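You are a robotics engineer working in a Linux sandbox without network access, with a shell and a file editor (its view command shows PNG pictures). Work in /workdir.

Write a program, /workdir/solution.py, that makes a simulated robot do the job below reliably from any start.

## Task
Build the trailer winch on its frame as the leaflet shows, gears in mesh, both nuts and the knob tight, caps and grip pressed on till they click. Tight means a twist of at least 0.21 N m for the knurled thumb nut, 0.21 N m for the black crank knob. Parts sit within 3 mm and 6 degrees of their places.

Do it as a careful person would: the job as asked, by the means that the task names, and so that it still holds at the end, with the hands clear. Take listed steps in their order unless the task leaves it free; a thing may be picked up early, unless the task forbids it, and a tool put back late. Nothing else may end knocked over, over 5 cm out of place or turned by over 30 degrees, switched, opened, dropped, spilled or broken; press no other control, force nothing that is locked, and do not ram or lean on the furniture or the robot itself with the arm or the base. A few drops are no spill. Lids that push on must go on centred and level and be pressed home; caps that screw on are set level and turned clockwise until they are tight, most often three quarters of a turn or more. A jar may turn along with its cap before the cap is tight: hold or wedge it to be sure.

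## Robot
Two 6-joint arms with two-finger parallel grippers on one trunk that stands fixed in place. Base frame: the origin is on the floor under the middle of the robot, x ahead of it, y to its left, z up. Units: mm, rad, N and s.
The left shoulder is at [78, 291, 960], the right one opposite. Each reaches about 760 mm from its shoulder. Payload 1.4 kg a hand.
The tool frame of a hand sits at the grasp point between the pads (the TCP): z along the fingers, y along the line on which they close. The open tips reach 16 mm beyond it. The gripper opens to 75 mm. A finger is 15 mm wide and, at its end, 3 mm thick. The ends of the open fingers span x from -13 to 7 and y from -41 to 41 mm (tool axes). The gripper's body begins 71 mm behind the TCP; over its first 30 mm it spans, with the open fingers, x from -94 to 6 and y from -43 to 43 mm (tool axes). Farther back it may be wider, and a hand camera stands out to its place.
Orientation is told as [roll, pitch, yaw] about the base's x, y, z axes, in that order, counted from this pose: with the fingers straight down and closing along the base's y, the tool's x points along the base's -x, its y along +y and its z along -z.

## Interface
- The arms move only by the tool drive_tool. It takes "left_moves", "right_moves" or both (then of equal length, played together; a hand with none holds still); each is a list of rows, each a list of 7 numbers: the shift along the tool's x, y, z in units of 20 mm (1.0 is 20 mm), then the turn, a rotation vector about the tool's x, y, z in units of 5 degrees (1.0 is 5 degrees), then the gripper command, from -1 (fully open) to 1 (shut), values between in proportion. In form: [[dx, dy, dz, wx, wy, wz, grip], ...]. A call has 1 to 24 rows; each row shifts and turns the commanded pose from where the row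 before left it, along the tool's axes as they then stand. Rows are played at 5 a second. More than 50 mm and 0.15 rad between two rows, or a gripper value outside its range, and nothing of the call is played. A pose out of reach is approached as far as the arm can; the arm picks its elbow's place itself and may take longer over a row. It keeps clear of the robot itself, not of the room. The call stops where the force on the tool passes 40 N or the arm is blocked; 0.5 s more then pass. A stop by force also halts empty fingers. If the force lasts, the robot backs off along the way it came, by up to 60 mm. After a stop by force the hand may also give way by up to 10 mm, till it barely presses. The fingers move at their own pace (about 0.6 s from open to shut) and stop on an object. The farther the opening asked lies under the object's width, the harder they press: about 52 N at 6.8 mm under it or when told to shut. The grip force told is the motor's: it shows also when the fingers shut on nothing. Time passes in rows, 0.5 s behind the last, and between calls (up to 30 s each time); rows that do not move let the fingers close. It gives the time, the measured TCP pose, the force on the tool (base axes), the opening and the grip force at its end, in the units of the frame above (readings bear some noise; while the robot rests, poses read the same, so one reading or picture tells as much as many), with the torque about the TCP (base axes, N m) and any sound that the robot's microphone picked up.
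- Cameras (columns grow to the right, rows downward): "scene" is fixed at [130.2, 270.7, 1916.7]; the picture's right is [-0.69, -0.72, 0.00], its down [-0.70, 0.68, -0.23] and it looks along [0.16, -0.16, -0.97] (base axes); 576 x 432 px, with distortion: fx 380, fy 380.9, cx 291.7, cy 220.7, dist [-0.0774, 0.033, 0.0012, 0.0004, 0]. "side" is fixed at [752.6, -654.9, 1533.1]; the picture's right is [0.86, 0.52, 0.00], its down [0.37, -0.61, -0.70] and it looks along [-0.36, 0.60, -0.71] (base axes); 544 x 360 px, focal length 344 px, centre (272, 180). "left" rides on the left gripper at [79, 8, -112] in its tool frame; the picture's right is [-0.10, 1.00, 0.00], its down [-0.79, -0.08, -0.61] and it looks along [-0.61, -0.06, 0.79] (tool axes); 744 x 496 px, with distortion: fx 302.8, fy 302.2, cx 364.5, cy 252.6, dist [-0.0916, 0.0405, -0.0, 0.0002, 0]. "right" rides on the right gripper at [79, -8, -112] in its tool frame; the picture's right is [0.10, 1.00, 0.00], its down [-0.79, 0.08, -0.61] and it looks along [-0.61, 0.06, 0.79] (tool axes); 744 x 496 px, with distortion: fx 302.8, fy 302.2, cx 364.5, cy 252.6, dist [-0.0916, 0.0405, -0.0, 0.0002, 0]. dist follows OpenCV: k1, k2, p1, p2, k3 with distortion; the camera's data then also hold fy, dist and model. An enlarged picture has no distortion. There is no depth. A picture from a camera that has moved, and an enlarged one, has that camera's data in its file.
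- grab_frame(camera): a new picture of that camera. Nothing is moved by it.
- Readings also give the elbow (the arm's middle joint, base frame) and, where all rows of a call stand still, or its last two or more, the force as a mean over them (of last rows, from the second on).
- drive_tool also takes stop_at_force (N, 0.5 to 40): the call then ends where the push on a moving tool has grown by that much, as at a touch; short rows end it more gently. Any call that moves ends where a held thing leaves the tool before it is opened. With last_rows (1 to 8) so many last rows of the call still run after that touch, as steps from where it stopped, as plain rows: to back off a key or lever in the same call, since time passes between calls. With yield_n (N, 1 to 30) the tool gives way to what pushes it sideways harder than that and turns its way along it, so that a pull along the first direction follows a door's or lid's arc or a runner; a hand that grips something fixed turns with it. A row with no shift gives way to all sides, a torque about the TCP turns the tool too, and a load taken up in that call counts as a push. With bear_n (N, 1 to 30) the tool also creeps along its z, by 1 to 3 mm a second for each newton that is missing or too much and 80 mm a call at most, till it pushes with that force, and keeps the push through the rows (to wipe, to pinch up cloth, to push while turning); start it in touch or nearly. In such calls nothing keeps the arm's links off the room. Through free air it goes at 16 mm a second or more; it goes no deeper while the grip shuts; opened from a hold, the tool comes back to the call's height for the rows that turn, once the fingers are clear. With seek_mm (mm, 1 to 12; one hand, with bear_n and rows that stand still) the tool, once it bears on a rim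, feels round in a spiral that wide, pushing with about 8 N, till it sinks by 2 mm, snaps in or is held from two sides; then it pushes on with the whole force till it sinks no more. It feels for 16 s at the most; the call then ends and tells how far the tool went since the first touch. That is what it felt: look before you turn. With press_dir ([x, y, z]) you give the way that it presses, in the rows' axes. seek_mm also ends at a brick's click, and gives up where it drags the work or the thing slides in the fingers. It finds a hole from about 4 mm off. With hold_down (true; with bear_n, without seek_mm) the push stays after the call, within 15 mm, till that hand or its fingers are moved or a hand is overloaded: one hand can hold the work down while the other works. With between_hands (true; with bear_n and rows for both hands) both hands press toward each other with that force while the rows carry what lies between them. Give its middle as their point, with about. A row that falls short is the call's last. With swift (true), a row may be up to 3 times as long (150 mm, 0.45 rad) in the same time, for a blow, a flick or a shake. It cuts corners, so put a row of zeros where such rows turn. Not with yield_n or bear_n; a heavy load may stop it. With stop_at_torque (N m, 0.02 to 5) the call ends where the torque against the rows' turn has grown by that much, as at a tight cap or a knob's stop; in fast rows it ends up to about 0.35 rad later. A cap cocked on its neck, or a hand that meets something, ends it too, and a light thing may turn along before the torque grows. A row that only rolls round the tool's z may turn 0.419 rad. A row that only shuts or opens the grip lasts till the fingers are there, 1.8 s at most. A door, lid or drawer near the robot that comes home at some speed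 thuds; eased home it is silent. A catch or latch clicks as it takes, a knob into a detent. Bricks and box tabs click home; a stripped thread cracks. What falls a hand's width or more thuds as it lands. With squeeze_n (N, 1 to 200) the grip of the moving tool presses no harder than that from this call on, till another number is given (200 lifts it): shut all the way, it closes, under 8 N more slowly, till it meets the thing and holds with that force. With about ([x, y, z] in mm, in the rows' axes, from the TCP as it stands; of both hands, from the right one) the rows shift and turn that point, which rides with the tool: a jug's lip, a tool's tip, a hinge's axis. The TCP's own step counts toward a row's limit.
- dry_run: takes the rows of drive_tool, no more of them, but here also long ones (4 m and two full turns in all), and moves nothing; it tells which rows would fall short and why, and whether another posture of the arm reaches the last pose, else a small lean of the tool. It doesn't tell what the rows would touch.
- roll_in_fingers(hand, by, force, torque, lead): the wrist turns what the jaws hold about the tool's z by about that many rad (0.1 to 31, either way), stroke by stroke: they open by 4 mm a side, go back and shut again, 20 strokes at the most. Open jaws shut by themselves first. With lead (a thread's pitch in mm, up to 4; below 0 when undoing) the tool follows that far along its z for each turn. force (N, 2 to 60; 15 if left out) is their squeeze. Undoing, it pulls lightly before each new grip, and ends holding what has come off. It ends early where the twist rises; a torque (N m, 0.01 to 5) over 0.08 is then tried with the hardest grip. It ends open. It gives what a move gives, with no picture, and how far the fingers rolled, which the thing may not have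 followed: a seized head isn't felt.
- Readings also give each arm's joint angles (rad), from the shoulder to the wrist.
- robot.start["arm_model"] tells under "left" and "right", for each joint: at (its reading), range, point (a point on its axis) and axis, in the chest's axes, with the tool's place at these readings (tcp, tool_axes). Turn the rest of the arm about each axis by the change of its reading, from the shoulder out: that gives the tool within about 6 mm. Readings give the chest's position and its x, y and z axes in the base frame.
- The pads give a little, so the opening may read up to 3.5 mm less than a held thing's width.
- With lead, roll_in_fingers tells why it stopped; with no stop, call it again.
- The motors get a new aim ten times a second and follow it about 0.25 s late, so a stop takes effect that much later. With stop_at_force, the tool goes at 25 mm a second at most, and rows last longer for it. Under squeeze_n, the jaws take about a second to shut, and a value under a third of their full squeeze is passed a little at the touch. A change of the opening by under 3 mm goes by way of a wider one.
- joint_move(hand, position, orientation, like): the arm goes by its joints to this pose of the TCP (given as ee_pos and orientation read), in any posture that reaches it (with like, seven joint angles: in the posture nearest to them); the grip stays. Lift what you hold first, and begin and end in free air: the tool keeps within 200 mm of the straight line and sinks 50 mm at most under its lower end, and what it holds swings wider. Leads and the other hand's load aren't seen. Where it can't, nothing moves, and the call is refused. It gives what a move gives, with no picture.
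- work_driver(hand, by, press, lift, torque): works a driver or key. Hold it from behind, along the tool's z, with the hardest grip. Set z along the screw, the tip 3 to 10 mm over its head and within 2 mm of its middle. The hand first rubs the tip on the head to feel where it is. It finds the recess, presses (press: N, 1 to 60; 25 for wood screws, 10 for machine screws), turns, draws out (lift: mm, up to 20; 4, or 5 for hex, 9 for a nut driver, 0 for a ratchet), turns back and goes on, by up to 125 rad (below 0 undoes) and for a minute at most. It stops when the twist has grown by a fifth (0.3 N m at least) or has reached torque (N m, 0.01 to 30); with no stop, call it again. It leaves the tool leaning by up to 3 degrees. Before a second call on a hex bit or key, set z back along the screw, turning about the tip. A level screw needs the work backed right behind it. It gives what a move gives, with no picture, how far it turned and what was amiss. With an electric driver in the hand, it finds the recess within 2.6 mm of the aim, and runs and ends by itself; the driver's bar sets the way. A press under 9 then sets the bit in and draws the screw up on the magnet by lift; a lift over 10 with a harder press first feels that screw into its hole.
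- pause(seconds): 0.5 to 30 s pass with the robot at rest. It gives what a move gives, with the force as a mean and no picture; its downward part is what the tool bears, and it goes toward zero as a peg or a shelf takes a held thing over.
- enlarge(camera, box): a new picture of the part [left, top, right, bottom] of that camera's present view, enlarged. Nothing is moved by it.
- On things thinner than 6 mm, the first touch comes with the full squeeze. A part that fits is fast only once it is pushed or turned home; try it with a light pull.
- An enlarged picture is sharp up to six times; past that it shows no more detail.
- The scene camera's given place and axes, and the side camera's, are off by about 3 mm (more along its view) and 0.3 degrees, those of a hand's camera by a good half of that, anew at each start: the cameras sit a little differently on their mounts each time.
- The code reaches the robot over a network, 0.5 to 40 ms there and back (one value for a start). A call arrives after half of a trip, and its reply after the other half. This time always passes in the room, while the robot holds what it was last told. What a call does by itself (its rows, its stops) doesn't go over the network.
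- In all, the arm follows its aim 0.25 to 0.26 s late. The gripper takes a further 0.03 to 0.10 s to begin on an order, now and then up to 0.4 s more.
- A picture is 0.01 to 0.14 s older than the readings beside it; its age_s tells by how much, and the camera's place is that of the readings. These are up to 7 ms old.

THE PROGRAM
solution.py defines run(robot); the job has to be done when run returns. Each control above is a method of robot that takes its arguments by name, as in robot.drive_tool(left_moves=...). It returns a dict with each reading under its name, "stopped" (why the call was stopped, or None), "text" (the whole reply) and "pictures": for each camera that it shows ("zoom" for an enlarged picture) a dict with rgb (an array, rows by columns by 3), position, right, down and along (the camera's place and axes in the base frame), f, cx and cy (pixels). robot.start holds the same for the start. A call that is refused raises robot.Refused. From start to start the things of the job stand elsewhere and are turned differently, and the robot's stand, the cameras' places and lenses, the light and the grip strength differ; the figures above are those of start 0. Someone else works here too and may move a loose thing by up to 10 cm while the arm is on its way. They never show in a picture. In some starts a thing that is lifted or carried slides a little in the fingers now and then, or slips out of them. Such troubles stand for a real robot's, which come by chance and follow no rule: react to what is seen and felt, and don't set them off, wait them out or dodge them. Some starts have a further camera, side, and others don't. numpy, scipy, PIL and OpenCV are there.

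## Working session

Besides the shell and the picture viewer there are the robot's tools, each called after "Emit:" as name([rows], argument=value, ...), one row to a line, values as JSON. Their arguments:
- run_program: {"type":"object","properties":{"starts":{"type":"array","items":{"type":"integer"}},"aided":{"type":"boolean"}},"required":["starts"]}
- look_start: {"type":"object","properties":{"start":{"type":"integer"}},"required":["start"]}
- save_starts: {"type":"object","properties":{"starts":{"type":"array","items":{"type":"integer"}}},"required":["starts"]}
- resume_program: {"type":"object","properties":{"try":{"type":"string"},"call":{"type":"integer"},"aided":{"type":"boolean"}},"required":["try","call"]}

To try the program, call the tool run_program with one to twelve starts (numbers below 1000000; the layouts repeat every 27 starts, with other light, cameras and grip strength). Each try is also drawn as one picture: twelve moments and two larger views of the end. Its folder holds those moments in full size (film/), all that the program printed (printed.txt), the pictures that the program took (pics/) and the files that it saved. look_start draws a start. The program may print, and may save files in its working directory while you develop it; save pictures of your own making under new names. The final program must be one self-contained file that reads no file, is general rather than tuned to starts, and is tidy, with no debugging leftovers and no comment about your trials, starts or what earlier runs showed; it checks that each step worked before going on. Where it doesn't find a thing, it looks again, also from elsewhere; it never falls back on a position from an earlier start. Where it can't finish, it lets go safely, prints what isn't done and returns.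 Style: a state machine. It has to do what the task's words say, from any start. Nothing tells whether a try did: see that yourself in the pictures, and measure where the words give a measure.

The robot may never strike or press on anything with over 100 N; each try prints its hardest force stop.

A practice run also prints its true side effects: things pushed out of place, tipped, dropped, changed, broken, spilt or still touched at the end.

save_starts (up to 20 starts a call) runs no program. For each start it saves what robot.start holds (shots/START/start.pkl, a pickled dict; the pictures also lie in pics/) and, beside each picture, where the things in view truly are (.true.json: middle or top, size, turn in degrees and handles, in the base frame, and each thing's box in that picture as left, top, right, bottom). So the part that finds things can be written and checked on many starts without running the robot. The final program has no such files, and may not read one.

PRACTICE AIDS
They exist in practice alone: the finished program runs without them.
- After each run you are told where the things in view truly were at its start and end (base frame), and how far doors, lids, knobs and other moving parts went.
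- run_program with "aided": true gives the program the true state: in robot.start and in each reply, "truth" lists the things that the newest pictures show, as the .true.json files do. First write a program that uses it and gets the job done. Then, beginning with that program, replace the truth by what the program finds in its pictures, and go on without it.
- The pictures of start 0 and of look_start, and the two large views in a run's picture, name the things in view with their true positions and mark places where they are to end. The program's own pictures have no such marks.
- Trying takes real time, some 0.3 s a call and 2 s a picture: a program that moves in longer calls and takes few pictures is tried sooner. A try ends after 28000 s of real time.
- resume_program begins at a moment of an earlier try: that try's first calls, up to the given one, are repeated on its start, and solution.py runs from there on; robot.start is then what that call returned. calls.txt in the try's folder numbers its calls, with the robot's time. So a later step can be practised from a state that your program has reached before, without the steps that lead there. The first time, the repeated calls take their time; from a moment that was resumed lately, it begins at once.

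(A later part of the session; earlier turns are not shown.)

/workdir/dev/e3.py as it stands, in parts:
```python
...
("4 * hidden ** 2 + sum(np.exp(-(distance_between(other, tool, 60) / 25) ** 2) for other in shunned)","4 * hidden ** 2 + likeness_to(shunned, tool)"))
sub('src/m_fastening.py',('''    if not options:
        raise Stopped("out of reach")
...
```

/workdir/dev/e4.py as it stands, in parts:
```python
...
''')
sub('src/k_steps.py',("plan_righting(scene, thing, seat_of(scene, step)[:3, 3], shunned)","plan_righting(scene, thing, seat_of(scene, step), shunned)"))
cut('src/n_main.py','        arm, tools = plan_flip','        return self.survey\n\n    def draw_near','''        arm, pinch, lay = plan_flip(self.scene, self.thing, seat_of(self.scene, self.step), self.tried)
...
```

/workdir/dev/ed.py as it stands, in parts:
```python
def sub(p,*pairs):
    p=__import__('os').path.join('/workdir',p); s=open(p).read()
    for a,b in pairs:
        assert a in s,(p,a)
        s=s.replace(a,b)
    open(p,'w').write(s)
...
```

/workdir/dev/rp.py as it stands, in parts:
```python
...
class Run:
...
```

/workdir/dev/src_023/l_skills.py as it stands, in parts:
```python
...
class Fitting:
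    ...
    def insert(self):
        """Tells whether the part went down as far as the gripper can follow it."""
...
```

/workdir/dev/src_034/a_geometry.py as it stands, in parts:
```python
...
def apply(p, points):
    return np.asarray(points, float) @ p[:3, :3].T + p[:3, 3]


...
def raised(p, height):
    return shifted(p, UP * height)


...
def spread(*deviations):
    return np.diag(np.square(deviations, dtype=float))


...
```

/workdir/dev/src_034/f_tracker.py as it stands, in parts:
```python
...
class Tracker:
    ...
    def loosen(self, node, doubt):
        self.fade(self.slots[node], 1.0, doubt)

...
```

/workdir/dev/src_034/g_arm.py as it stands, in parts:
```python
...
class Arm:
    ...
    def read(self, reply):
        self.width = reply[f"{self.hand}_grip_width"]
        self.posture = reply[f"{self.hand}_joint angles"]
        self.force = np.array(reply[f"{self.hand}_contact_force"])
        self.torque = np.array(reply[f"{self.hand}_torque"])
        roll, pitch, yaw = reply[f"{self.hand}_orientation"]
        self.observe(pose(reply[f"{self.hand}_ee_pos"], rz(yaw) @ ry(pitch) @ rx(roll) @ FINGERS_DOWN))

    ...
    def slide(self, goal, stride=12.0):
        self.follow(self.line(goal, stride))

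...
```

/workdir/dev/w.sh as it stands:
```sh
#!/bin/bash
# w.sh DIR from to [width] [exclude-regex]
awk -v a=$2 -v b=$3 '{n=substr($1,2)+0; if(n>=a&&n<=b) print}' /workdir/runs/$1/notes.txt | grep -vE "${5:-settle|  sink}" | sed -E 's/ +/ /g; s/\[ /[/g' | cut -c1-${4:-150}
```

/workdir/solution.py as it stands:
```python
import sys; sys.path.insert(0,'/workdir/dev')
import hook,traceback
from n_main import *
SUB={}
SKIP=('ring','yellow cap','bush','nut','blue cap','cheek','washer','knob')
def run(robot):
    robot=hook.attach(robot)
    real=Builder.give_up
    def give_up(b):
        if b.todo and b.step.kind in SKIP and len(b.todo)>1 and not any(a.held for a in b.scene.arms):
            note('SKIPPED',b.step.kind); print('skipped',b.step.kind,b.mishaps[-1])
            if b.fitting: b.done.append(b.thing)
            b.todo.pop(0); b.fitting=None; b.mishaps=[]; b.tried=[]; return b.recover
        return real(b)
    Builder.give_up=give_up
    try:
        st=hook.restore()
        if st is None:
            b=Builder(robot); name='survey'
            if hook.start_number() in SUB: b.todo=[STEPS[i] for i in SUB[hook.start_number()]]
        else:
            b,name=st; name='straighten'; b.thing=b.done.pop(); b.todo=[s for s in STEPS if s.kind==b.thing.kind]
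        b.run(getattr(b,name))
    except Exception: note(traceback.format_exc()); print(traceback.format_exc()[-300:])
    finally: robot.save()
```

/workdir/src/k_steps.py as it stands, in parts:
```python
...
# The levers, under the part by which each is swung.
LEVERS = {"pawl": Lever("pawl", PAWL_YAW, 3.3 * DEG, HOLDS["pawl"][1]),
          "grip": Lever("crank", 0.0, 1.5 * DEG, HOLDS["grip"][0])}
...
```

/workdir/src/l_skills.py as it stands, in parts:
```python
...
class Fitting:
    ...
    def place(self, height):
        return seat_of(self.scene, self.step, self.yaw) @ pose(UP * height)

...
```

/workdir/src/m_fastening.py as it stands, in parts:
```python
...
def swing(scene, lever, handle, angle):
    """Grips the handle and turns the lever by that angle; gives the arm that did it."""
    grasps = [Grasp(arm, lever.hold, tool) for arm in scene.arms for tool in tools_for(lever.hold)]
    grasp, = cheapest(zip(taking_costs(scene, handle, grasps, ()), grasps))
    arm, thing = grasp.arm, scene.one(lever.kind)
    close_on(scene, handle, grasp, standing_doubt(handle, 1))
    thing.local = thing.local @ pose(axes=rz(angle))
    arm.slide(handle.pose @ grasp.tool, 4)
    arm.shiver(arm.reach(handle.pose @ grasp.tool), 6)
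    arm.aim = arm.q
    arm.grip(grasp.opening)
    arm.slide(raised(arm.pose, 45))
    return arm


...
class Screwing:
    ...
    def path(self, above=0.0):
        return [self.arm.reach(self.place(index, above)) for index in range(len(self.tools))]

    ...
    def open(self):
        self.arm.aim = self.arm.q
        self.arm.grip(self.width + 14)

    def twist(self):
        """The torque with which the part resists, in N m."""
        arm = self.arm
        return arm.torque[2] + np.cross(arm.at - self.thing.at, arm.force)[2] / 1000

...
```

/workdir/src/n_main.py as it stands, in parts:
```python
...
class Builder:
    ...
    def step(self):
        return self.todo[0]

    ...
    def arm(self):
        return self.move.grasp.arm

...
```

```bash
cd /workdir; bash dev/w.sh 039_start219 336 395 150 "sink|route|fit|settle"; cd dev; python3 - <<'E'
from rp import *
r=Run('039_start219')
for i,(n,k,x) in enumerate(r.L):
    g=[g for g in x.get('truth') or [] if g['name']=='red pawl']
    for h in SIDES:
      if h+'_moves' in k and x.get(h+'_grip_width',99)<50:
        M=np.array(k[h+'_moves']).sum(0)
        print(i+337,(M[:3]*20).round(1),(M[3:6]*5).round(1),np.degrees(x[h+'_orientation']).round(1),x[h+'_grip_width'],x[h+'_contact_force'],x[h+'_torque'],g and g[0]['yaw'])
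E
```

```text
[336 523] RESTORED /workdir/runs/038_start219/ck/0336.json 0.0
[336 523] CHECKPOINT straighten ring
[336 523] MISHAP KeyError('ring') Traceback (most recent call last):
[336 523] CHECKPOINT recover ring
[340 529] CHECKPOINT survey ring
[359 543] find plate [0.67]
[359 543] find block [0.58 0.1 0.02 0.04 0.04]
[359 543] find knob [0.62]
[359 543] find bush [0.67 0.29]
[359 543] find nut [0.59 0.58 0.15]
[359 543] find tube [0.55 0.57]
[359 543] find crank [0.58 0.18]
[359 543] find blue cap [0.72]
[359 543] find yellow cap [0.65]
[359 543] find grip [0.42 0.08]
[359 543] missing []
[359 543] CHECKPOINT choose ring
[359 543] CHECKPOINT examine ring
[364 543] vantage left moves 0.74
[369 561] TRUTH ring err [-3.15 -5.82 -0.57] yaw -1.2 [470.0, 28.0, 780.0] [775.0, 785.0] lean 0.0
[369 561] CHECKPOINT fetch ring
[369 561] plan ring take 2.9 put 1.2 direct 4.1
[369 561] -> right tilt 40 cost 4.1 True heading 74 75 [466.85 22.18 774.43] [466.59 22.06 774.2 ]
[370 567] make way left 5 of 24
[376 580] TRUTH ring err [-3.29 -5.67 -0.5 ] yaw -1.4 [470.0, 28.0, 780.0] [775.0, 785.0] lean 0.2
[379 583] TRUTH ring err [-3.18 -5.74 -0.51] yaw -1.4 [470.0, 28.0, 780.0] [775.0, 785.0] lean 0.2
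[383 588] take err [1.97 1.16 0.66]
[384 590] width 33.7 of 35 [0.16 0.07 0.56]
[387 596] TRUTH ring err [-3.61 -5.59 0.23] yaw -0.0 [470.0, 28.0, 887.0] [882.0, 892.0] lean 0.5
[393 598] vantage left moves 0.66
384 [-6.7 -1.8 -6. ] [ 0.5 -0.7 -0.5] [  2.8 -36.1  74. ] 33.7 [0.3, 0.1, 0.4] [0.04, -0.01, 0.0] -84.0
385 [-77.4  -0.5 -96.6] [ 0.9 -1.4 -0.6] [  3. -36.  74.] 33.7 [0.4, -0.4, -1.1] [0.04, -0.03, 0.03] -84.0
388 [7.8 0.3 5.6] [-2.1  0.3  0. ] [  3.4 -36.5  74.4] 33.7 [-0.7, 0.2, -0.4] [-0.03, -0.04, 0.0] -84.0
398 [ 5.4 -0.9  6.3] [-0.1 -0.1  0.1] [  3.3 -36.6  74.5] 33.7 [-0.3, 1.0, 0.5] [-0.05, 0.03, -0.02] -84.0
402 [-6.6  3.3 -7.5] [ 1.3 -0.6 -0.3] [  2.9 -37.   74.7] 33.7 [-1.1, -0.6, -1.4] [0.02, -0.04, -0.01] -84.0
403 [-0.8  3.3 -3.7] [ 0. -0.  0.] [  2.6 -37.   74.7] 33.7 [2.6, 1.1, 0.0] [-0.06, 0.05, 0.03] -84.0
404 [-0.7  4.  -2.8] [-0.1 -0.   0. ] [  2.7 -37.1  74.7] 33.7 [-2.3, -1.0, -1.1] [0.05, 0.0, 0.04] -84.0
405 [ 0.   3.5 -3. ] [-0.1  0.   0. ] [  2.9 -36.9  74.5] 33.7 [-0.2, 0.9, -0.5] [0.0, 0.01, 0.0] -84.0
407 [-1.4  3.6 -3.2] [-0.  -0.1 -0. ] [  2.6 -37.2  74.8] 33.7 [-3.2, -2.0, -1.2] [0.01, -0.04, -0.08] -84.0
408 [-1.1  4.2 -3.3] [-0.1  0.1  0.1] [  2.8 -37.2  74.7] 33.7 [0.3, -0.2, -0.7] [-0.01, 0.01, -0.02] -84.0
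409 [12.1  1.3 12.3] [-1.1  1.3  0.9] [  3.2 -36.7  74.4] 33.7 [-0.5, 0.6, 0.5] [-0.01, 0.01, -0.02] -84.0
410 [1.4 0.1 1.5] [-0.1  0.2  0.1] [  3.7 -36.2  74.1] 33.7 [-0.8, -0.7, 0.7] [0.01, 0.0, 0.01] -84.0
411 [3.8 0.8 7.7] [-0.  -0.8 -0.3] [  3.5 -36.5  74.4] 33.7 [0.4, 0.5, 0.4] [-0.04, 0.01, 0.0] -84.0
412 [13.1 -1.8 15.8] [0.4 0.3 0.4] [  3.5 -36.4  74.2] 33.7 [0.9, 0.8, -0.4] [-0.03, 0.01, -0.03] -84.0
413 [11.4  0.3 16.8] [-0.4 -0.3 -0.4] [  3.4 -36.7  74.4] 33.7 [0.3, -0.1, -0.1] [-0.03, 0.01, 0.01] -84.0
417 [27.1 -2.  34.8] [ 0.4  0.2 -0. ] [  3.5 -36.6  74.3] 33.7 [0.2, -0.2, 0.3] [0.01, 0.03, 0.02] -84.0
418 [-4.7 -1.8 -5.8] [ 0.2 -0.  -0.2] [  3.5 -36.5  74.2] 43.4 [-1.2, -1.0, -0.4] [-0.01, 0.01, 0.03] -84.0
419 [-73.3   4.1 -96.4] [ 0.5 -0.4 -0.3] [  3.6 -36.5  74.3] 43.4 [-1.3, -0.3, -0.4] [0.04, -0.05, 0.04] -84.0
426 [ 429.6 -536.1 -335.6] [ 46.2  17.5 129. ] [  3.8  -5.5 -61. ] 43.4 [0.6, -1.4, 0.5] [-0.02, -0.04, 0.01] -84.0
427 [ 53.9 -88.6 -18.9] [ 4.9  3.8 25. ] [  0.1  -0.5 -85.9] 43.4 [-0.7, -1.1, 0.3] [-0.05, -0.06, 0.02] -84.0
```

```bash
cd /workdir; rm -rf runs/03[5-9]_start*/ck
```

```text
(no output)
```

Emit:
resume_program(try="034_start219", call=336, aided=true)

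```text
start 219: the program ran to its end; ended at 560 s after 22 calls; force stops 0; side effects: none; picture: runs/040_start219/film.png
truly, at the start (base frame, mm): nylon thrust washer middle [324.0, 256.0, 760.0], turned -79.0 degrees; nylon thrust washer middle [335.0, 201.0, 760.0], turned -79.0 degrees; geared strap drum middle [601.0, 155.0, 765.0], turned -7.0 degrees; drum cheek middle [620.0, 336.0, 746.0], turned 115.0 degrees; pinion shaft middle [524.0, -190.0, 809.0], turned -121.0 degrees; ratchet ring middle [326.0, 85.0, 745.0], turned -18.0 degrees; red pawl middle [418.0, -336.0, 745.0], turned 147.0 degrees; spacer tube middle [373.0, -7.0, 775.0], turned 81.0 degrees; spacer tube middle [366.0, -311.0, 775.0], turned 1.0 degrees; upper side plate middle [422.0, 372.0, 756.0], turned -92.0 degrees; bronze bush middle [349.0, 470.0, 746.0], turned -128.0 degrees; winch crank middle [404.0, -188.0, 765.0], turned 97.0 degrees; knurled thumb nut middle [602.0, -154.0, 747.0], turned 162.0 degrees; knurled thumb nut middle [572.0, -279.0, 747.0], turned 117.0 degrees; black crank knob middle [512.0, -323.0, 748.0], turned -123.0 degrees; yellow pawl cap middle [461.0, -187.0, 746.0], turned -99.0 degrees
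truly, at the end (base frame, mm): nylon thrust washer middle [470.0, 90.0, 831.0], turned -38.0 degrees; geared strap drum middle [470.0, 90.0, 792.0], turned 12.0 degrees; drum cheek middle [470.0, 90.0, 824.0], turned 70.0 degrees; pinion shaft middle [470.0, 27.0, 813.0], turned -138.0 degrees; ratchet ring middle [470.0, 27.0, 780.0], turned -22.0 degrees; red pawl middle [450.0, 1.0, 780.0], turned -89.0 degrees; spacer tube middle [373.0, -7.0, 775.0], turned 81.0 degrees; spacer tube middle [366.0, -311.0, 775.0], turned 1.0 degrees; upper side plate middle [422.0, 372.0, 756.0], turned -92.0 degrees; bronze bush middle [349.0, 470.0, 746.0], turned -128.0 degrees; winch crank middle [404.0, -188.0, 765.0], turned 97.0 degrees; knurled thumb nut middle [602.0, -154.0, 747.0], turned 162.0 degrees; knurled thumb nut middle [572.0, -279.0, 747.0], turned 117.0 degrees; black crank knob middle [512.0, -323.0, 748.0], turned -123.0 degrees; yellow pawl cap middle [461.0, -187.0, 746.0], turned -99.0 degrees; blue axle cap middle [640.0, -234.0, 747.0], turned -23.0 degrees
The pawl stands 3 degrees off the frame's line.
The pawl is in place.
The winch is built.
```

```bash
cd /workdir; rm -rf runs/040_start*/ck; bash dev/w.sh 040_start219 336 395 150 "sink|route|fit|settle"; cd dev; cat > v13.py <<'E'
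from rp import *
r=Run(sys.argv[1])
for i,(n,k,x) in enumerate(r.L):
    g=[g for g in x.get('truth') or [] if g['name']=='red pawl']
    for h in SIDES:
      if h+'_moves' in k and x.get(h+'_grip_width',99)<50:
        M=np.array(k[h+'_moves']).sum(0)
        print(i+337,(M[:3]*20).round(1),(M[3:6]*5).round(1),np.degrees(x[h+'_orientation']).round(1),x[h+'_grip_width'],x[h+'_contact_force'],x[h+'_torque'],g and g[0]['yaw'])
E
python3 v13.py 040_start219 | head -12
```

```text
[336 523] RESTORED /workdir/runs/034_start219/ck/0336.json 1.3
[336 523] CHECKPOINT straighten pawl
[337 523] TRUTH pawl err [-4.34 -5.08 -0.26] yaw 1.9 [449.0, 1.0, 780.0] [773.0, 786.0] lean 2.3
[340 528] TRUTH pawl err [-4.23 -5.4 -0.39] yaw 1.7 [449.0, 1.0, 780.0] [773.0, 786.0] lean 2.6
[343 530] TRUTH pawl err [-3.92 -4.01 -0.38] yaw 1.6 [449.0, 1.0, 780.0] [773.0, 786.0] lean 2.8
[346 535] take err [-1.4 -0.4 -0.01]
[347 537] width 42.6 of 44 [-1.66 -0.65 -0.05]
[353 544] TRUTH pawl err [-3.59 -4.35 -0.47] yaw 1.2 [450.0, 1.0, 780.0] [773.0, 786.0] lean 2.9
[353 544] ASKEW pawl 2.5564219074623193
[353 544] CHECKPOINT tick_off pawl
[353 544] CHECKPOINT finish 
347 [-7.6  0.8 -5.5] [-0.5 -1.   0.3] [ -9.7 -35.9  15.9] 42.6 [-0.6, -0.2, 2.2] [0.12, -0.04, 0.09] -83.0
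348 [2.4 1.9 1.7] [5.1 0.8 5. ] [-10.6 -36.4  10.5] 42.6 [-1.8, -3.0, 2.2] [0.14, -0.02, 0.21] -89.0
349 [-1.9 -1.5 -3.9] [-0.6 -0.2  0.2] [-10.6 -36.4  10.1] 42.6 [-0.7, -1.7, 1.0] [0.08, 0.02, 0.17] -90.0
```

```bash
cd /workdir/dev; python3 - <<'E'
from rp import *
r=Run('040_start219')
for i,(n,k,x) in enumerate(r.L[:18]):
    print(i+337,n,x.get('left_grip_width'),x.get('right_grip_width'),[g['yaw'] for g in x.get('truth') or [] if g['name'] in('red pawl','pinion shaft','ratchet ring')])
E
sed -n 235,330p ../src/j_plans.py
```

```text
337 enlarge None None [-150.0, -30.0, -84.0]
338 drive_tool 74.7 62.3 [-150.0, -30.0, -84.0]
339 pause 74.7 62.3 [-150.0, -30.0, -84.0]
340 enlarge None None [-150.0, -30.0, -84.0]
341 drive_tool 74.7 62.3 [-150.0, -30.0, -84.0]
342 pause 74.7 62.3 [-150.0, -30.0, -84.0]
343 enlarge None None [-150.0, -30.0, -84.0]
344 drive_tool 74.7 62.3 [-150.0, -30.0, -84.0]
345 drive_tool 74.7 62.3 [-150.0, -30.0, -84.0]
346 drive_tool 74.7 62.3 [-150.0, -30.0, -84.0]
347 drive_tool 74.7 42.6 [-132.0, -10.0, -83.0]
348 drive_tool 74.7 42.6 [-132.0, -9.0, -89.0]
349 drive_tool 74.7 42.6 [-131.0, -9.0, -90.0]
350 drive_tool 74.7 62.5 [-138.0, -22.0, -89.0]
351 drive_tool 74.7 62.5 [-138.0, -22.0, -89.0]
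352 pause 74.7 62.5 [-138.0, -22.0, -89.0]
353 enlarge None None [-138.0, -22.0, -89.0]
354 drive_tool 74.7 62.5 [-138.0, -22.0, -89.0]
def with_stopover(scene, thing, move, grasps, take, onward):
    """That move, or a cheaper one to a free spot where the thing can be taken anew."""
    if move.cost <= take.min() + onward.min() + DETOUR + 0.5:
        return move
    rest = resting(thing.kind, thing.pose[:3, :3] if thing.fallen else np.eye(3))
    spots = free_spots(scene, thing, rest, move.target[:3, 3])
    there = cost_table(spots, grasps, taking_cost(scene, thing))
    tilts = np.square([grasp.tilt for grasp in grasps])
    total = take + 0.5 * tilts + there + (there + onward).min(1)[:, None] + DETOUR
    spot, best = np.unravel_index(np.argmin(total), total.shape)
    return Move(grasps[best], spots[spot], total.min(), False) if total.min() < move.cost else move


def plan_move(scene, thing, step, seats, seat_costs, shunned):
    """The best way to bring the thing to one of its seats, or on its way there."""
    grasps, around_seat = grasps_of(scene, thing), neighbours(scene, seats[0][:3, 3], thing)
    tilts = np.square([grasp.tilt for grasp in grasps])

    def seated(grasp, tool):
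        cost = np.inf if grasp.hold.makeshift else strain(grasp.arm, raised(tool, max(step.gates) + 8), tool)
        if cost == np.inf:
            return cost
        drop, room = drop_height(tool, grasp.hold.width, around_seat, step.depth)
        return cost + drop * step.drop_cost + 0.5 * crowding(room) if drop < step.depth else np.inf

    take = taking_costs(scene, thing, grasps, shunned)
    put = cost_table(seats, grasps, seated) + (2.5 if step.fix else 1) * tilts + np.reshape(seat_costs, (-1, 1))
    seat, best = np.unravel_index(np.argmin(take + put), put.shape)
    move = Move(grasps[best], seats[seat], (take + put).min(), True)
    note("plan", thing.kind, "take %.1f put %.1f direct %.1f" % (take.min(), put.min(), move.cost))
    if thing.fallen or not thing.carrier and thing.kind not in FOOT_HEIGHTS:
        move = with_stopover(scene, thing, move, grasps, take, put.min(0))
    note("  ->", move.grasp.arm.hand, "tilt %.0f cost %.1f" % (move.grasp.tilt / DEG, move.cost), move.final,
         "heading %.0f %.0f" % tuple(bearing(-(p @ move.grasp.tool)[:, 0]) / DEG for p in (thing.pose, move.target)),
         thing.at, move.target[:3, 3])
    return move


def tippings(thing, grasp):
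    """How that grasp can set a fallen thing down nearer to upright: each way's cost, and the thing's pose."""
    hinge = (thing.pose @ grasp.tool)[:3, 1]
    for way, lean in itertools.product((1, -1), np.array((90,) if thing.upended else (8, 20, 32, 44)) * DEG):
        rest = resting(thing.kind, rot(hinge * way * (lean_of(thing.pose) - lean)) @ thing.pose[:3, :3])
        drop = max(3 - apply(rest @ grasp.tool, gripper_skin(grasp.opening))[:, 2].min(), 0)
        if drop < 7 and abs(lean_of(rest) - lean) < 0.2:
            yield 0.3 * drop + 4 * lean, raised(rest, drop)


def plan_righting(scene, thing, seat, shunned):
    """A move that tips a fallen part from its head to its side, or from there to its foot."""
    grasps, standing = grasps_of(scene, thing), taking_cost(scene, thing)
    take, onward, options = taking_costs(scene, thing, grasps, shunned), np.full(len(grasps), np.inf), []
    for index, grasp in enumerate(grasps):
        for cost, rest in tippings(thing, grasp):
            onward[index] = min(onward[index], cost)
            options.append((take[index] + cost, grasp, rest))
    move = Move(grasps[0], seat, np.inf, False)
    for cost, grasp, rest in sorted(options, key=lambda option: option[0])[:10]:
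        for spot in free_spots(scene, thing, rest, seat[:3, 3]) if cost < move.cost - 0.3 else ():
            total = cost + standing(grasp, spot @ grasp.tool)
            if total < move.cost:
                move = Move(grasp, spot, total, False)
    move = with_stopover(scene, thing, move, grasps, take, onward)
    note("  righting", move.grasp.arm.hand, sum(o[0] < np.inf for o in options), "cost %.1f" % move.cost, [
         "tilt %.0f q %s" % (180 - lean_of(p @ move.grasp.tool) / DEG, move.grasp.arm.solve(p @ move.grasp.tool)) for p in (thing.pose, move.target)],
         "lean %.0f" % (lean_of(move.target) / DEG), thing.at, move.target[:3, 3])
    return move


def pinches(thing, roll):
    """Poses at which the open fingers lie on both sides of a fallen disc's rim."""
    head = thing.pose @ pose(UP * thing.shape.height, ON_HEAD)
    for heading, slope in itertools.product(np.arange(0, 360, 10) * DEG, np.array((10, 20, 28, 35)) * DEG):
        rim = np.array((-thing.shape.size / 2, 0, UNDERSIDES[thing.kind]))
        overlap = min(17, (rim[2] - 4.6) / np.sin(slope))
        place = rim + ry(slope) @ (overlap - 16, 0, PINCH_OPENING / 2 - rim[2] / 10)
        yield head @ upright(0, 0, 0, heading) @ pose(place, tool_axes(0, np.pi / 2 - slope) @ rz(roll))


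def layings(thing, spots, roll):
    """Poses at which the far rim of a pinched disc is about to touch the bench."""
    for spot, slope in itertools.product(spots, np.array((18, 28)) * DEG):
        place = np.array((-0.45, 0, np.sin(slope) + 0.06)) * thing.shape.size
        yield spot @ pose(place, tool_axes(0, np.pi / 2 - slope) @ rz(roll))


def drawn_back(tool):
    return tool @ pose(-35 * UP)


def plan_flip(scene, thing, seat, shunned):
    """A pose at which to pinch a fallen disc, and the move that lays it down the right way up."""
    spots, things, options = free_spots(scene, thing, np.eye(4), seat[:3, 3]), scene.obstacles(thing), []

    def cost(arm, axis, tool):
        effort = strain(arm, tool, drawn_back(tool), raised(tool, 100))
```

```bash
cd /workdir; python3 - <<'E'
import sys; sys.path.insert(0,'dev')
from ed import *
sub('src/k_steps.py',('PAWL_YAW, 3.3 * DEG','PAWL_YAW, 4.5 * DEG'))
sub('src/m_fastening.py',('''    arm.slide(raised(arm.pose, 45))
''','''    arm.slide(raised(arm.pose, 45))
    scene.tracker.loosen(scene.one("shaft"), spread(0, 0, 0, 0, 0, 0.15))
'''))
E
cp -r src dev/src_041; python3 dev/build.py; sed -n 1,40p solution.py; grep -n "DEV\|note\|trial\|start [0-9]\|open(" solution.py | head; cat dev/fake.py | head -40; python3 -c "
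import solution; print(len(solution.STEPS))"
```

```text
3175 lines; longest 127 ; unused: [] ; leftovers: []
twice set()
"""Builds the trailer winch on its frame, step by step as the leaflet shows."""
import contextlib
import functools
import itertools
from dataclasses import dataclass

import cv2
import numpy as np
from scipy.linalg import block_diag
from scipy.spatial import ConvexHull
from scipy.spatial.distance import cdist
from scipy.spatial.transform import Rotation

cv2.setNumThreads(1)

# ---------------------------------------------------------------- geometry
# Lengths are in mm, angles in rad, and a pose is a 4 x 4 matrix.

DEG = np.pi / 180
UP = np.array([0.0, 0.0, 1.0])
FINGERS_DOWN = np.diag([-1.0, 1.0, -1.0])
BENCH_Z = 740.0


def rx(a):
    c, s = np.cos(a), np.sin(a)
    return np.array([[1, 0, 0], [0, c, -s], [0, s, c]])


def ry(a):
    c, s = np.cos(a), np.sin(a)
    return np.array([[c, 0, s], [0, 1, 0], [-s, 0, c]])


def rz(a):
    c, s = np.cos(a), np.sin(a)
    return np.array([[c, -s, 0], [s, c, 0], [0, 0, 1]])


def rot(vector):
2855:    def open(self):
2873:        self.open()
2901:        self.open()
2906:        stroke, trials = (len(self.tools) - 1) * STROKE_STEP, 0
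2909:                trials += 1
2912:                if trials > 8:
"""Kinematic stand-in for the robot with vision stubbed: smoke test of the control flow."""
import sys; sys.path[:0]=['/workdir/src','/workdir/dev']
import hook,pickle,time,a_geometry,types,os
os.chdir('/tmp'); LOG=open('/tmp/fake.txt','w')
a_geometry.note=lambda *a:print('[%.0f]'%R.t,*a,file=LOG,flush=True); a_geometry.show=lambda *a:0; a_geometry.checkpoint=lambda o,l:a_geometry.note('CK',l)
from n_main import *
class Fake:
    class Refused(Exception): pass
    def __init__(s,n):
        s.start=pickle.load(open(f'/workdir/shots/{n}/start.pkl','rb')); s.r=dict(s.start); s.P={}; s.t=0; s.pics=0; s.k=0
        for h in SIDES: r,p,y=s.r[h+'_orientation']; s.P[h]=pose(s.r[h+'_ee_pos'],rz(y)@ry(p)@rx(r)@FINGERS_DOWN)
        s.Q={h:s.q(h) for h in SIDES}
    def q(s,h): return joints_for(inv(pose((60,300*SIDES[h],960)))@s.P[h])
    def out(s):
        for h,q in s.Q.items(): P=pose((60,300*SIDES[h],960))@chain(q)[-1]; s.r[h+'_ee_pos']=list(P[:3,3]); s.r[h+'_orientation']=list(Rotation.from_matrix(P[:3,:3]@FINGERS_DOWN).as_euler('xyz'))
        return dict(s.r,stopped=None,text='heard: snap'*(s.k%3==0))
    def joint_move(s,hand,position,orientation,like=None):
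        r,p,y=orientation; s.P[hand]=pose(position,rz(y)@ry(p)@rx(r)@FINGERS_DOWN); return s.out()
    def dry_run(s,**k): return dict(text='')
    def pause(s,seconds): return s.out()
    def drive_tool(s,squeeze_n=0,**k):
        for h in SIDES:
            rows=k.get(h+'_moves')
            if not rows: continue
            assert len(rows)<=24; s.t+=0.5+0.2*len(rows); s.k+=1
            for r in rows:
                assert norm(r[:3])*20<=50 and norm(r[3:6])*5*DEG<=0.15 and abs(r[6])<=1
                s.P[h]=s.P[h]@nudge(np.array(r[:6])*np.repeat([20,5*DEG],3)); q=s.q(h); s.Q[h]=np.clip(s.Q[h],q-0.72*FRICTION,q+0.72*FRICTION)
            w=(1-r[6])*37.5; a=B.scene.arms[h=='right']
            if w<1 and B.move and norm(B.thing.at-a.at)<(150 if B.thing.kind!='knob' else 60): w=B.move.grasp.hold.width-1
            if w<1: w=9.5
            s.r[h+'_grip_width']=w; s.r[h+'_torque']=[0,0,0.6*(s.k%7>3)]
        return s.out()
def survey(sc,*a):
    if not sc.things:
        T,sc.corners=pickle.load(open(f'/workdir/dev/worlds/world{N}.pkl','rb')); sc.leaflet=T[0]
        for t in T[1:-1]: sc.add(t,standing_doubt(t,1))
        sc.add_holders()
    return []
def picture(*a): R.pics+=1
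18
```

```bash
cd /workdir; awk 'length>120{print FILENAME":"FNR": "$0}' src/*.py | grep -v "DEV\|note(\|\"tilt %"; grep -n "#" solution.py | cut -c1-130 | grep -v "# ---" | head -60; cat src/i_routes.py
```

```text
src/e_survey.py:143:     return carry @ spread(shift, shift, rise, lean, lean, turn if thing.kind in PERIODS or thing.fallen else 1e-3) @ carry.T
src/l_skills.py:236:             pin = apply(self.place(min(self.step.depth, self.height)), list(itertools.product((-12, 12), (-12, 12), (-25, 5))))
17:# Lengths are in mm, angles in rad, and a pose is a 4 x 4 matrix.
184:        self.rims = np.zeros((0, 4, 3))   # point, direction, normals of the two faces
185:        self.flanks = np.zeros((0, 4))    # point on a rod's axis, radius
186:        self.rods = np.zeros((0, 5))      # x, y, radius, foot, top
187:        self.boxes = np.zeros((0, 6))     # low corner, high corner
188:        self.hulls = []                   # planes of convex bodies that only hide things
189:        self.patches = []                 # colour, points on a top face that has it
331:# A thing's origin is at its foot, on the axis of its hole. The frame's lies on top of its
332:# plate, with x from the left stud to the right one.
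431:# A finger's cross-sections in tool axes: z, least x and thickness.
480:# The turn after which a thing looks the same again; the others are round.
484:# How else than upright a part may come to rest. Washers and the plate are alike on both sides.
501:    local: np.ndarray         # its pose on its carrier
502:    carrier: object = None    # an arm, another thing, or None for the bench
503:    doubtful: bool = False    # it may rest otherwise than is believed
543:# Ranges of log(red / green), log(green / blue) and log(brightness), less the bench's.
703:    step: np.ndarray      # moves the edges, in the pivot's axes, onto the picture's
704:    spread: np.ndarray    # the covariance that is left
770:MAP_SCALE = 1.4    # pixels to a mm
771:# A round mark on each kind of thing: its middle, the radii of its edges, a colour and its radius.
1032:# The six joints: swing, shoulder, elbow, wrist pitch, wrist yaw, roll.
1042:# Each link's mass in kg, and where it lies from the link's joint.
1045:STIFFNESS = np.array([80, 80, 80, 10, 10, 10]) * 1e3    # N mm to a rad
1046:FRICTION = np.array([7, 16, 13, 12, 12, 8]) * 1e-3       # as dead bands
1048:SURE_ROWS = 120    # after so many rows the robot's own sum of them may have drifted from ours
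1049:NO_FORCE = (0.0, (0, 0, 0))    # an upward force that the tool exerts, and the point where it does
1050:# An arm's errors: joint offsets, bending under weight, shift and lean of its foot, link lengths,
1051:# and what is left at the tool in the present posture.
1142:    # -- where it is
1227:    # -- how it moves
1393:FINEST = 4.5    # pixels to a mm; finer pictures show more than the shapes know of
1394:ENOUGH = 0.2    # the support from which a thing counts as seen
1459:    # -- the camera overhead
1541:    # -- the cameras on the hands
1685:# The joint that each ball rides on (6 is the tool), its centre there, and its radius.
1824:    makeshift: bool = False    # it only serves to bring the part nearer
1845:WEIGHTS = dict(drum=4.7, cheek=1.0, shaft=1.7, tube=0.8, plate=2.5, crank=2.6, ring=0.5, nut=0.5)    # N
1846:RODS = ("tube", "grip", "shaft")    # long enough to be fitted with the grasp that lifts them off their side
1847:UNDERSIDES = {"drum": 45.0, "cheek": 10.2}    # the room under the rim of a disc that is upended
1849:DETOUR = 2.5    # the cost of setting a part down on its way
1851:ELBOW_ROOM = 18.0    # how much wider than a part the fingers open to take it
1858:    tool: np.ndarray    # the tool's pose on the part
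2238:    guide: str          # the thing whose pin or hole it goes on
2239:    at: tuple           # that pin's place on the guide
2240:    seat: float         # the height of the part's foot on the guide when it is home
2241:    mouth: float        # and where it first meets the pin
2242:    fix: str = ""       # how it is made fast
2244:    ledges: tuple = ()  # further heights at which it may catch
2276:PAWL_YAW = 1.5 * DEG    # its tip just clears the ring's teeth
2288:# The levers, under the part by which each is swung.
2331:MOST_GIVE = 88.0    # a tool that stays much farther behind its command counts as blocked
2332:# How built-in parts may lean and turn when they are touched.
2679:TIGHT = 0.5    # N m as read, which includes the joints' friction
2932:# Where a hand looks about: swing, heading, tilt, height, and how far short of the frame.
2935:PATIENCE = 9    # mishaps in one step, and moves on a part's way
from h_scene import *


# ------------------------------------------------------ clearance and routes

def skin(shape, stride):
    """Points all over a shape's solids."""
    def ticks(low, high):
        return np.linspace(low, high, int((high - low) / stride) + 2)

    points = []
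    for box in shape.boxes:
        grid = np.array(list(itertools.product(*map(ticks, box[:3], box[3:]))))
        points.append(grid[np.any((grid == box[:3]) | (grid == box[3:]), 1)])
    for x, y, radius, foot, top in shape.rods:
        rim = polar(radius, ticks(0, 2 * np.pi * radius) / radius, (x, y))
        points.append([(*p, z) for p in rim for z in ticks(foot, top)])
    return np.vstack(points)


def finger_skin():
    points = []
    for z in (16, 12, 8, 3, -3, -10, -17, -25, -33, -42, -52, -66):
        back, thick = (np.interp(-z, -FINGER[:, 0], FINGER[:, k]) for k in (1, 2))
        for x in np.linspace(back, 7, int((7 - back) / 7) + 3):
            points += [(x, y, z) for y in np.linspace(0, thick, 2 + int(thick / 8) * (x in (back, 7)))]
    return np.array(points)


FINGER_SKIN = finger_skin()
PALM_SKIN = skin(SHAPES["palm"], 11)
# The joint that each ball rides on (6 is the tool), its centre there, and its radius.
ARM_BALLS = np.array([
    *((1, 0, 0, z, 52) for z in range(60, 241, 60)),
    *((2, 0, 0, z, 52) for z in range(0, 251, 50)), (3, -66, 0, 80, 38), (5, 0, 0, 0, 42),
    (5, 0, 0, 50, 40), *((6, x, y, -72, 26) for x in (-78, -12) for y in (-46, 0, 46)),
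    (6, 86, 0, -123, 30), (6, 40, 0, -115, 26), *((6, x, y, z, 22) for x, z in ((-22, -30), (0, 0))
                                                  for y in (-28, 28))])
ARMS_APART = 15.0
PARKED = np.array([1.5, 0.05, 1.68, 1.4, 0, 0])


@functools.cache
def part_skin(kind):
    return skin(SHAPES[kind], 8)


def gripper_skin(width):
    finger = FINGER_SKIN + (0, width / 2, 0)
    return np.vstack([finger, finger * (1, -1, 1), PALM_SKIN])


def clearance(points, things, horizon=40.0):
    """The least distance between the points and the things, if it is under the horizon."""
    least = horizon
    for thing in things:
        local = apply(inv(thing.pose), points)
        low, high = thing.shape.bounds
        reach = max(least, 0)
        near = local[np.all((local > low - reach) & (local < high + reach), 1)]
        if len(near):
            least = min(least, thing.shape.distance(near).min())
    return least


def balls(frames):
    """Balls, as centre and radius, that hold the forearm, the wrist and the gripper."""
    joints = frames[ARM_BALLS[:, 0]]
    centres = np.einsum("nij,nj->ni", joints[:, :3, :3], ARM_BALLS[:, 1:4]) + joints[:, :3, 3]
    return np.c_[centres, ARM_BALLS[:, 4]]


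def gap_between(a, b):
    return (cdist(a[:, :3], b[:, :3]) - a[:, 3:] - b[:, 3]).min()


def part_balls(thing, place):
    points = apply(place, part_skin(thing.kind)[::5])
    return np.c_[points, np.zeros(len(points))]


def swept(arm, path):
    """The balls that the arm and its load fill on their way: truly, and, far aside, as the robot reckons."""
    out, aside = [], raised(arm.foot, 5000)
    for q in path:
        frames = arm.frames(q)
        out += [balls(frames), balls(aside @ chain(q))]
        if arm.held:
            out.append(part_balls(arm.held, frames[-1] @ arm.held.local))
    return np.vstack(out)


def partner_balls(arm):
    return swept(arm.partner, [arm.partner.q])


def column(arm, tool, height):
    """The joints along the way straight up from a pose."""
    count = int(height / 25) + 1
    path = [arm.solve_near(raised(tool, height * k / count), EASY_ELBOW) for k in range(1, count + 1)]
    return [q for q in path if q is not None] if height else []


def sweep(a, b):
    """Joint angles from one posture to another, in rows that start and end gently."""
    frames = [chain(q)[-1] for q in np.linspace(a, b, 5)]
    steps = np.array([step_of(inv(p) @ q) for p, q in itertools.pairwise(frames)])
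    count = int(4 * max(norm(steps[:, :3]).max() / 38, norm(steps[:, 3:]).max() / 0.13)) + 1
    shares = (np.arange(count + 1) + 0.5).clip(max=count) / count
    return list(a + (b - a) * shares[:, None])


def plan_route(scene, arm, goal):
    """A way up, across and down to these joint angles."""
    cloud = gripper_skin(max(arm.width, arm.opening))[::3]
    if arm.held:
        cloud = np.vstack([cloud, apply(arm.held.local, part_skin(arm.held.kind))])
    things = scene.obstacles(arm.held)
    start, end = arm.pose, arm.frames(goal)[-1]

    def room(q):
        points = apply(arm.frames(q)[-1], cloud)
        return min(clearance(points, things), points[:, 2].min() - BENCH_Z)

    choices = []
    for level in (0, *range(810, 1100, 35)):
        up = [arm.q, *column(arm, start, max(level - start[2, 3], 0))]
        down = [goal, *column(arm, end, max(level - end[2, 3], 0))]
        across = sweep(up[-1], down[-1])
        checked = np.linspace(up[-1], down[-1], 2 * len(across))
        wanted = min(22.0, 4 + norm(start[:3, 3] - end[:3, 3]) / 4 + 100 * norm(goal - arm.q))
        choices.append((min(map(room, checked)), up[1:] + across + down[-2::-1]))
        if choices[-1][0] >= wanted:
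            break
    note("  route", arm.hand, np.round([c[0] for c in choices]))
    return max(choices, key=lambda choice: choice[0])[1]


def parked(arm):
    return PARKED * (arm.side, 1, 1, 1, 1, 1)


def make_way(scene, arm, keep_off):
    """Draws the arm back toward its parking place until it is clear of these balls."""
    if gap_between(swept(arm, [arm.q]), keep_off) > ARMS_APART:
        return
    other = partner_balls(arm)
    away = unit((arm.at - arm.partner.at) * (1, 1, 0))
    if gap_between(swept(arm, plan_route(scene, arm, parked(arm))), other) < 5:
        arm.slide(shifted(arm.pose, 50 * away + 30 * UP), 25)
    path = plan_route(scene, arm, parked(arm))
    clear = [gap_between(swept(arm, [q]), keep_off) > ARMS_APART + 20 for q in path[:-1]] + [True]
    note("  make way", arm.hand, clear.index(True) + 1, "of", len(path))
    arm.follow(path[:clear.index(True) + 1])


def travel(scene, arm, goal, then=()):
    """Takes the arm to these joint angles; the other one makes way for that and for what follows."""
    arm.anchor()
    path = plan_route(scene, arm, goal)
    make_way(scene, arm.partner, swept(arm, [*path, *then]))
    arm.follow(path)
```

```bash
cd /workdir; python3 - <<'E'
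import sys; sys.path.insert(0,'dev')
from ed import *
sub('src/e_survey.py',('''    return carry @ spread(shift, shift, rise, lean, lean, turn if thing.kind in PERIODS or thing.fallen else 1e-3) @ carry.T
''','''    turn_shows = thing.kind in PERIODS or thing.fallen
    return carry @ spread(shift, shift, rise, lean, lean, turn if turn_shows else 1e-3) @ carry.T
'''))
sub('src/l_skills.py',('''            pin = apply(self.place(min(self.step.depth, self.height)), list(itertools.product((-12, 12), (-12, 12), (-25, 5))))
''','''            pin = apply(self.place(min(self.step.depth, self.height)),
                        list(itertools.product((-12, 12), (-12, 12), (-25, 5))))
'''))
sub('src/m_fastening.py',('trials','attempts'),('''        self.open()
        return firm == 2 and seated
''','''        print(f"The {self.thing.kind} resists with {self.twist():.2f} N m.")
        self.open()
        return firm == 2 and seated
'''))
E
rm -rf dev/src_041; cp -r src dev/src_041; python3 dev/build.py; timeout 400 python3 dev/fake.py 3 | tail -30
```

```text
3178 lines; longest 118 ; unused: [] ; leftovers: []
twice set()
The washer is in place.
The drum is in place.
The cheek is in place.
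The washer is in place.
The shaft is in place.
The ring is in place.
The pawl stands 1 degrees off the frame's line.
The pawl is in place.
The yellow cap is in place.
The tube is in place.
The tube is in place.
The plate is in place.
The bush is in place.
The nut resists with 0.60 N m.
The nut is in place.
The nut resists with 0.60 N m.
The nut is in place.
The blue cap is in place.
The crank is in place.
The knob resists with 0.60 N m.
The knob is in place.
The crank stands 0 degrees off the frame's line.
The grip is in place.
The winch is built.
3 left [] sim 687.4999999999989 pics 183 cpu 121.83772134780884
```

```bash
cd /workdir; python3 - <<'E'
import symtable,builtins,solution
def walk(t):
    for s in t.get_symbols():
        if s.is_global() and s.is_referenced() and not hasattr(solution,s.get_name()) and not hasattr(builtins,s.get_name()): print('UNDEFINED',t.get_name(),s.get_name())
    for c in t.get_children(): walk(c)
walk(symtable.symtable(open('solution.py').read(),'s','exec')); print('ok')
E
grep -n "DEV" src/*.py | cut -c1-140; grep -n -A8 "def find_rest" solution.py | head -5; sed -n '/def find_rest/,/def look_at(/p' solution.py | tail -6
```

```text
UNDEFINED top kind
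UNDEFINED top degrees
UNDEFINED top x
ok
src/a_geometry.py:141:def note(*what):  # DEV
src/a_geometry.py:142:    print(*what)  # DEV
src/a_geometry.py:145:def mishap_note(mishap):  # DEV
src/a_geometry.py:146:    import traceback  # DEV
src/a_geometry.py:147:    if isinstance(mishap, TimeoutError): raise mishap  # DEV
src/a_geometry.py:148:    note("MISHAP", repr(mishap), "" if type(mishap).__name__ in ("Stopped", "Lost") else traceback.format_exc()[-700:]
src/a_geometry.py:151:QUIET = []  # DEV
src/a_geometry.py:154:@contextlib.contextmanager  # DEV
src/a_geometry.py:155:def quiet():  # DEV
src/a_geometry.py:156:    QUIET.append(1)  # DEV
src/a_geometry.py:157:    try: yield  # DEV
src/a_geometry.py:158:    finally: QUIET.pop()  # DEV
src/a_geometry.py:161:def checkpoint(*what):  # DEV
src/a_geometry.py:162:    pass  # DEV
src/a_geometry.py:165:def show(*what):  # DEV
src/a_geometry.py:166:    pass  # DEV
src/h_scene.py:237:        with quiet(): table = [(round(evidence(p)), round(lean_of(p) / DEG), round(bearing(p[:, 2]) / DEG)) for p in plac
src/h_scene.py:238:        note("  RESTS", thing.kind, sorted({t[1:]: t for t in sorted(table)}.values())[:-6:-1], "first", table[0])  # DEV
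src/h_scene.py:239:        places = [places[np.argmax([t[0] for t in table])]]  # DEV
src/h_scene.py:247:        show(self.aimed(view), [thing])  # DEV
src/h_scene.py:261:        show(self.aimed(view), standing)  # DEV
src/l_skills.py:242:            show(scene.aimed(view), [self.thing, self.guide])  # DEV
src/l_skills.py:264:    def report(self, tag):  # DEV
src/l_skills.py:265:        note("  " + tag, step_of(inv(self.place(0)) @ self.thing.pose) * (1, 1, 1, 57.3, 57.3, 57.3),  # DEV
src/l_skills.py:266:             self.arm.force, self.arm.width)  # DEV
src/l_skills.py:271:        self.report("lined up")  # DEV
src/l_skills.py:273:        self.report("sunk")  # DEV
src/l_skills.py:277:            self.report("nudged")  # DEV
src/l_skills.py:295:        self.report("lowered")  # DEV
src/l_skills.py:304:            self.report("wiggled")  # DEV
src/l_skills.py:363:        self.report("CHECK " + thing.kind + str(seen))  # DEV
src/m_fastening.py:197:        start = arm.at - self.place(0)[:3, 3]  # DEV
src/n_main.py:23:            checkpoint((self, state.__name__), state.__name__ + " " + (self.todo[0].kind if self.todo else ""))  # DEV
src/n_main.py:27:                mishap_note(mishap)  # DEV
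1612:    def find_rest(self, arm, thing):
1613-        """Finds which way up and which way round a loose thing lies."""
1614-        view = self.picture(arm, thing.middle + np.vstack([np.eye(3), -np.eye(3)]) * (thing.shape.size / 2 + 10))
1615-
1616-        def evidence(place):
            return max(self.match(view, [thing])[0] - ENOUGH, 0) * len(view.edges_of([thing], view.screens)[0])

        places = [thing.pose, *rests_of(thing)]
        evidence(max(places, key=evidence))

    def look_at(self, arm, thing, extra=None, any_turn=False):
```

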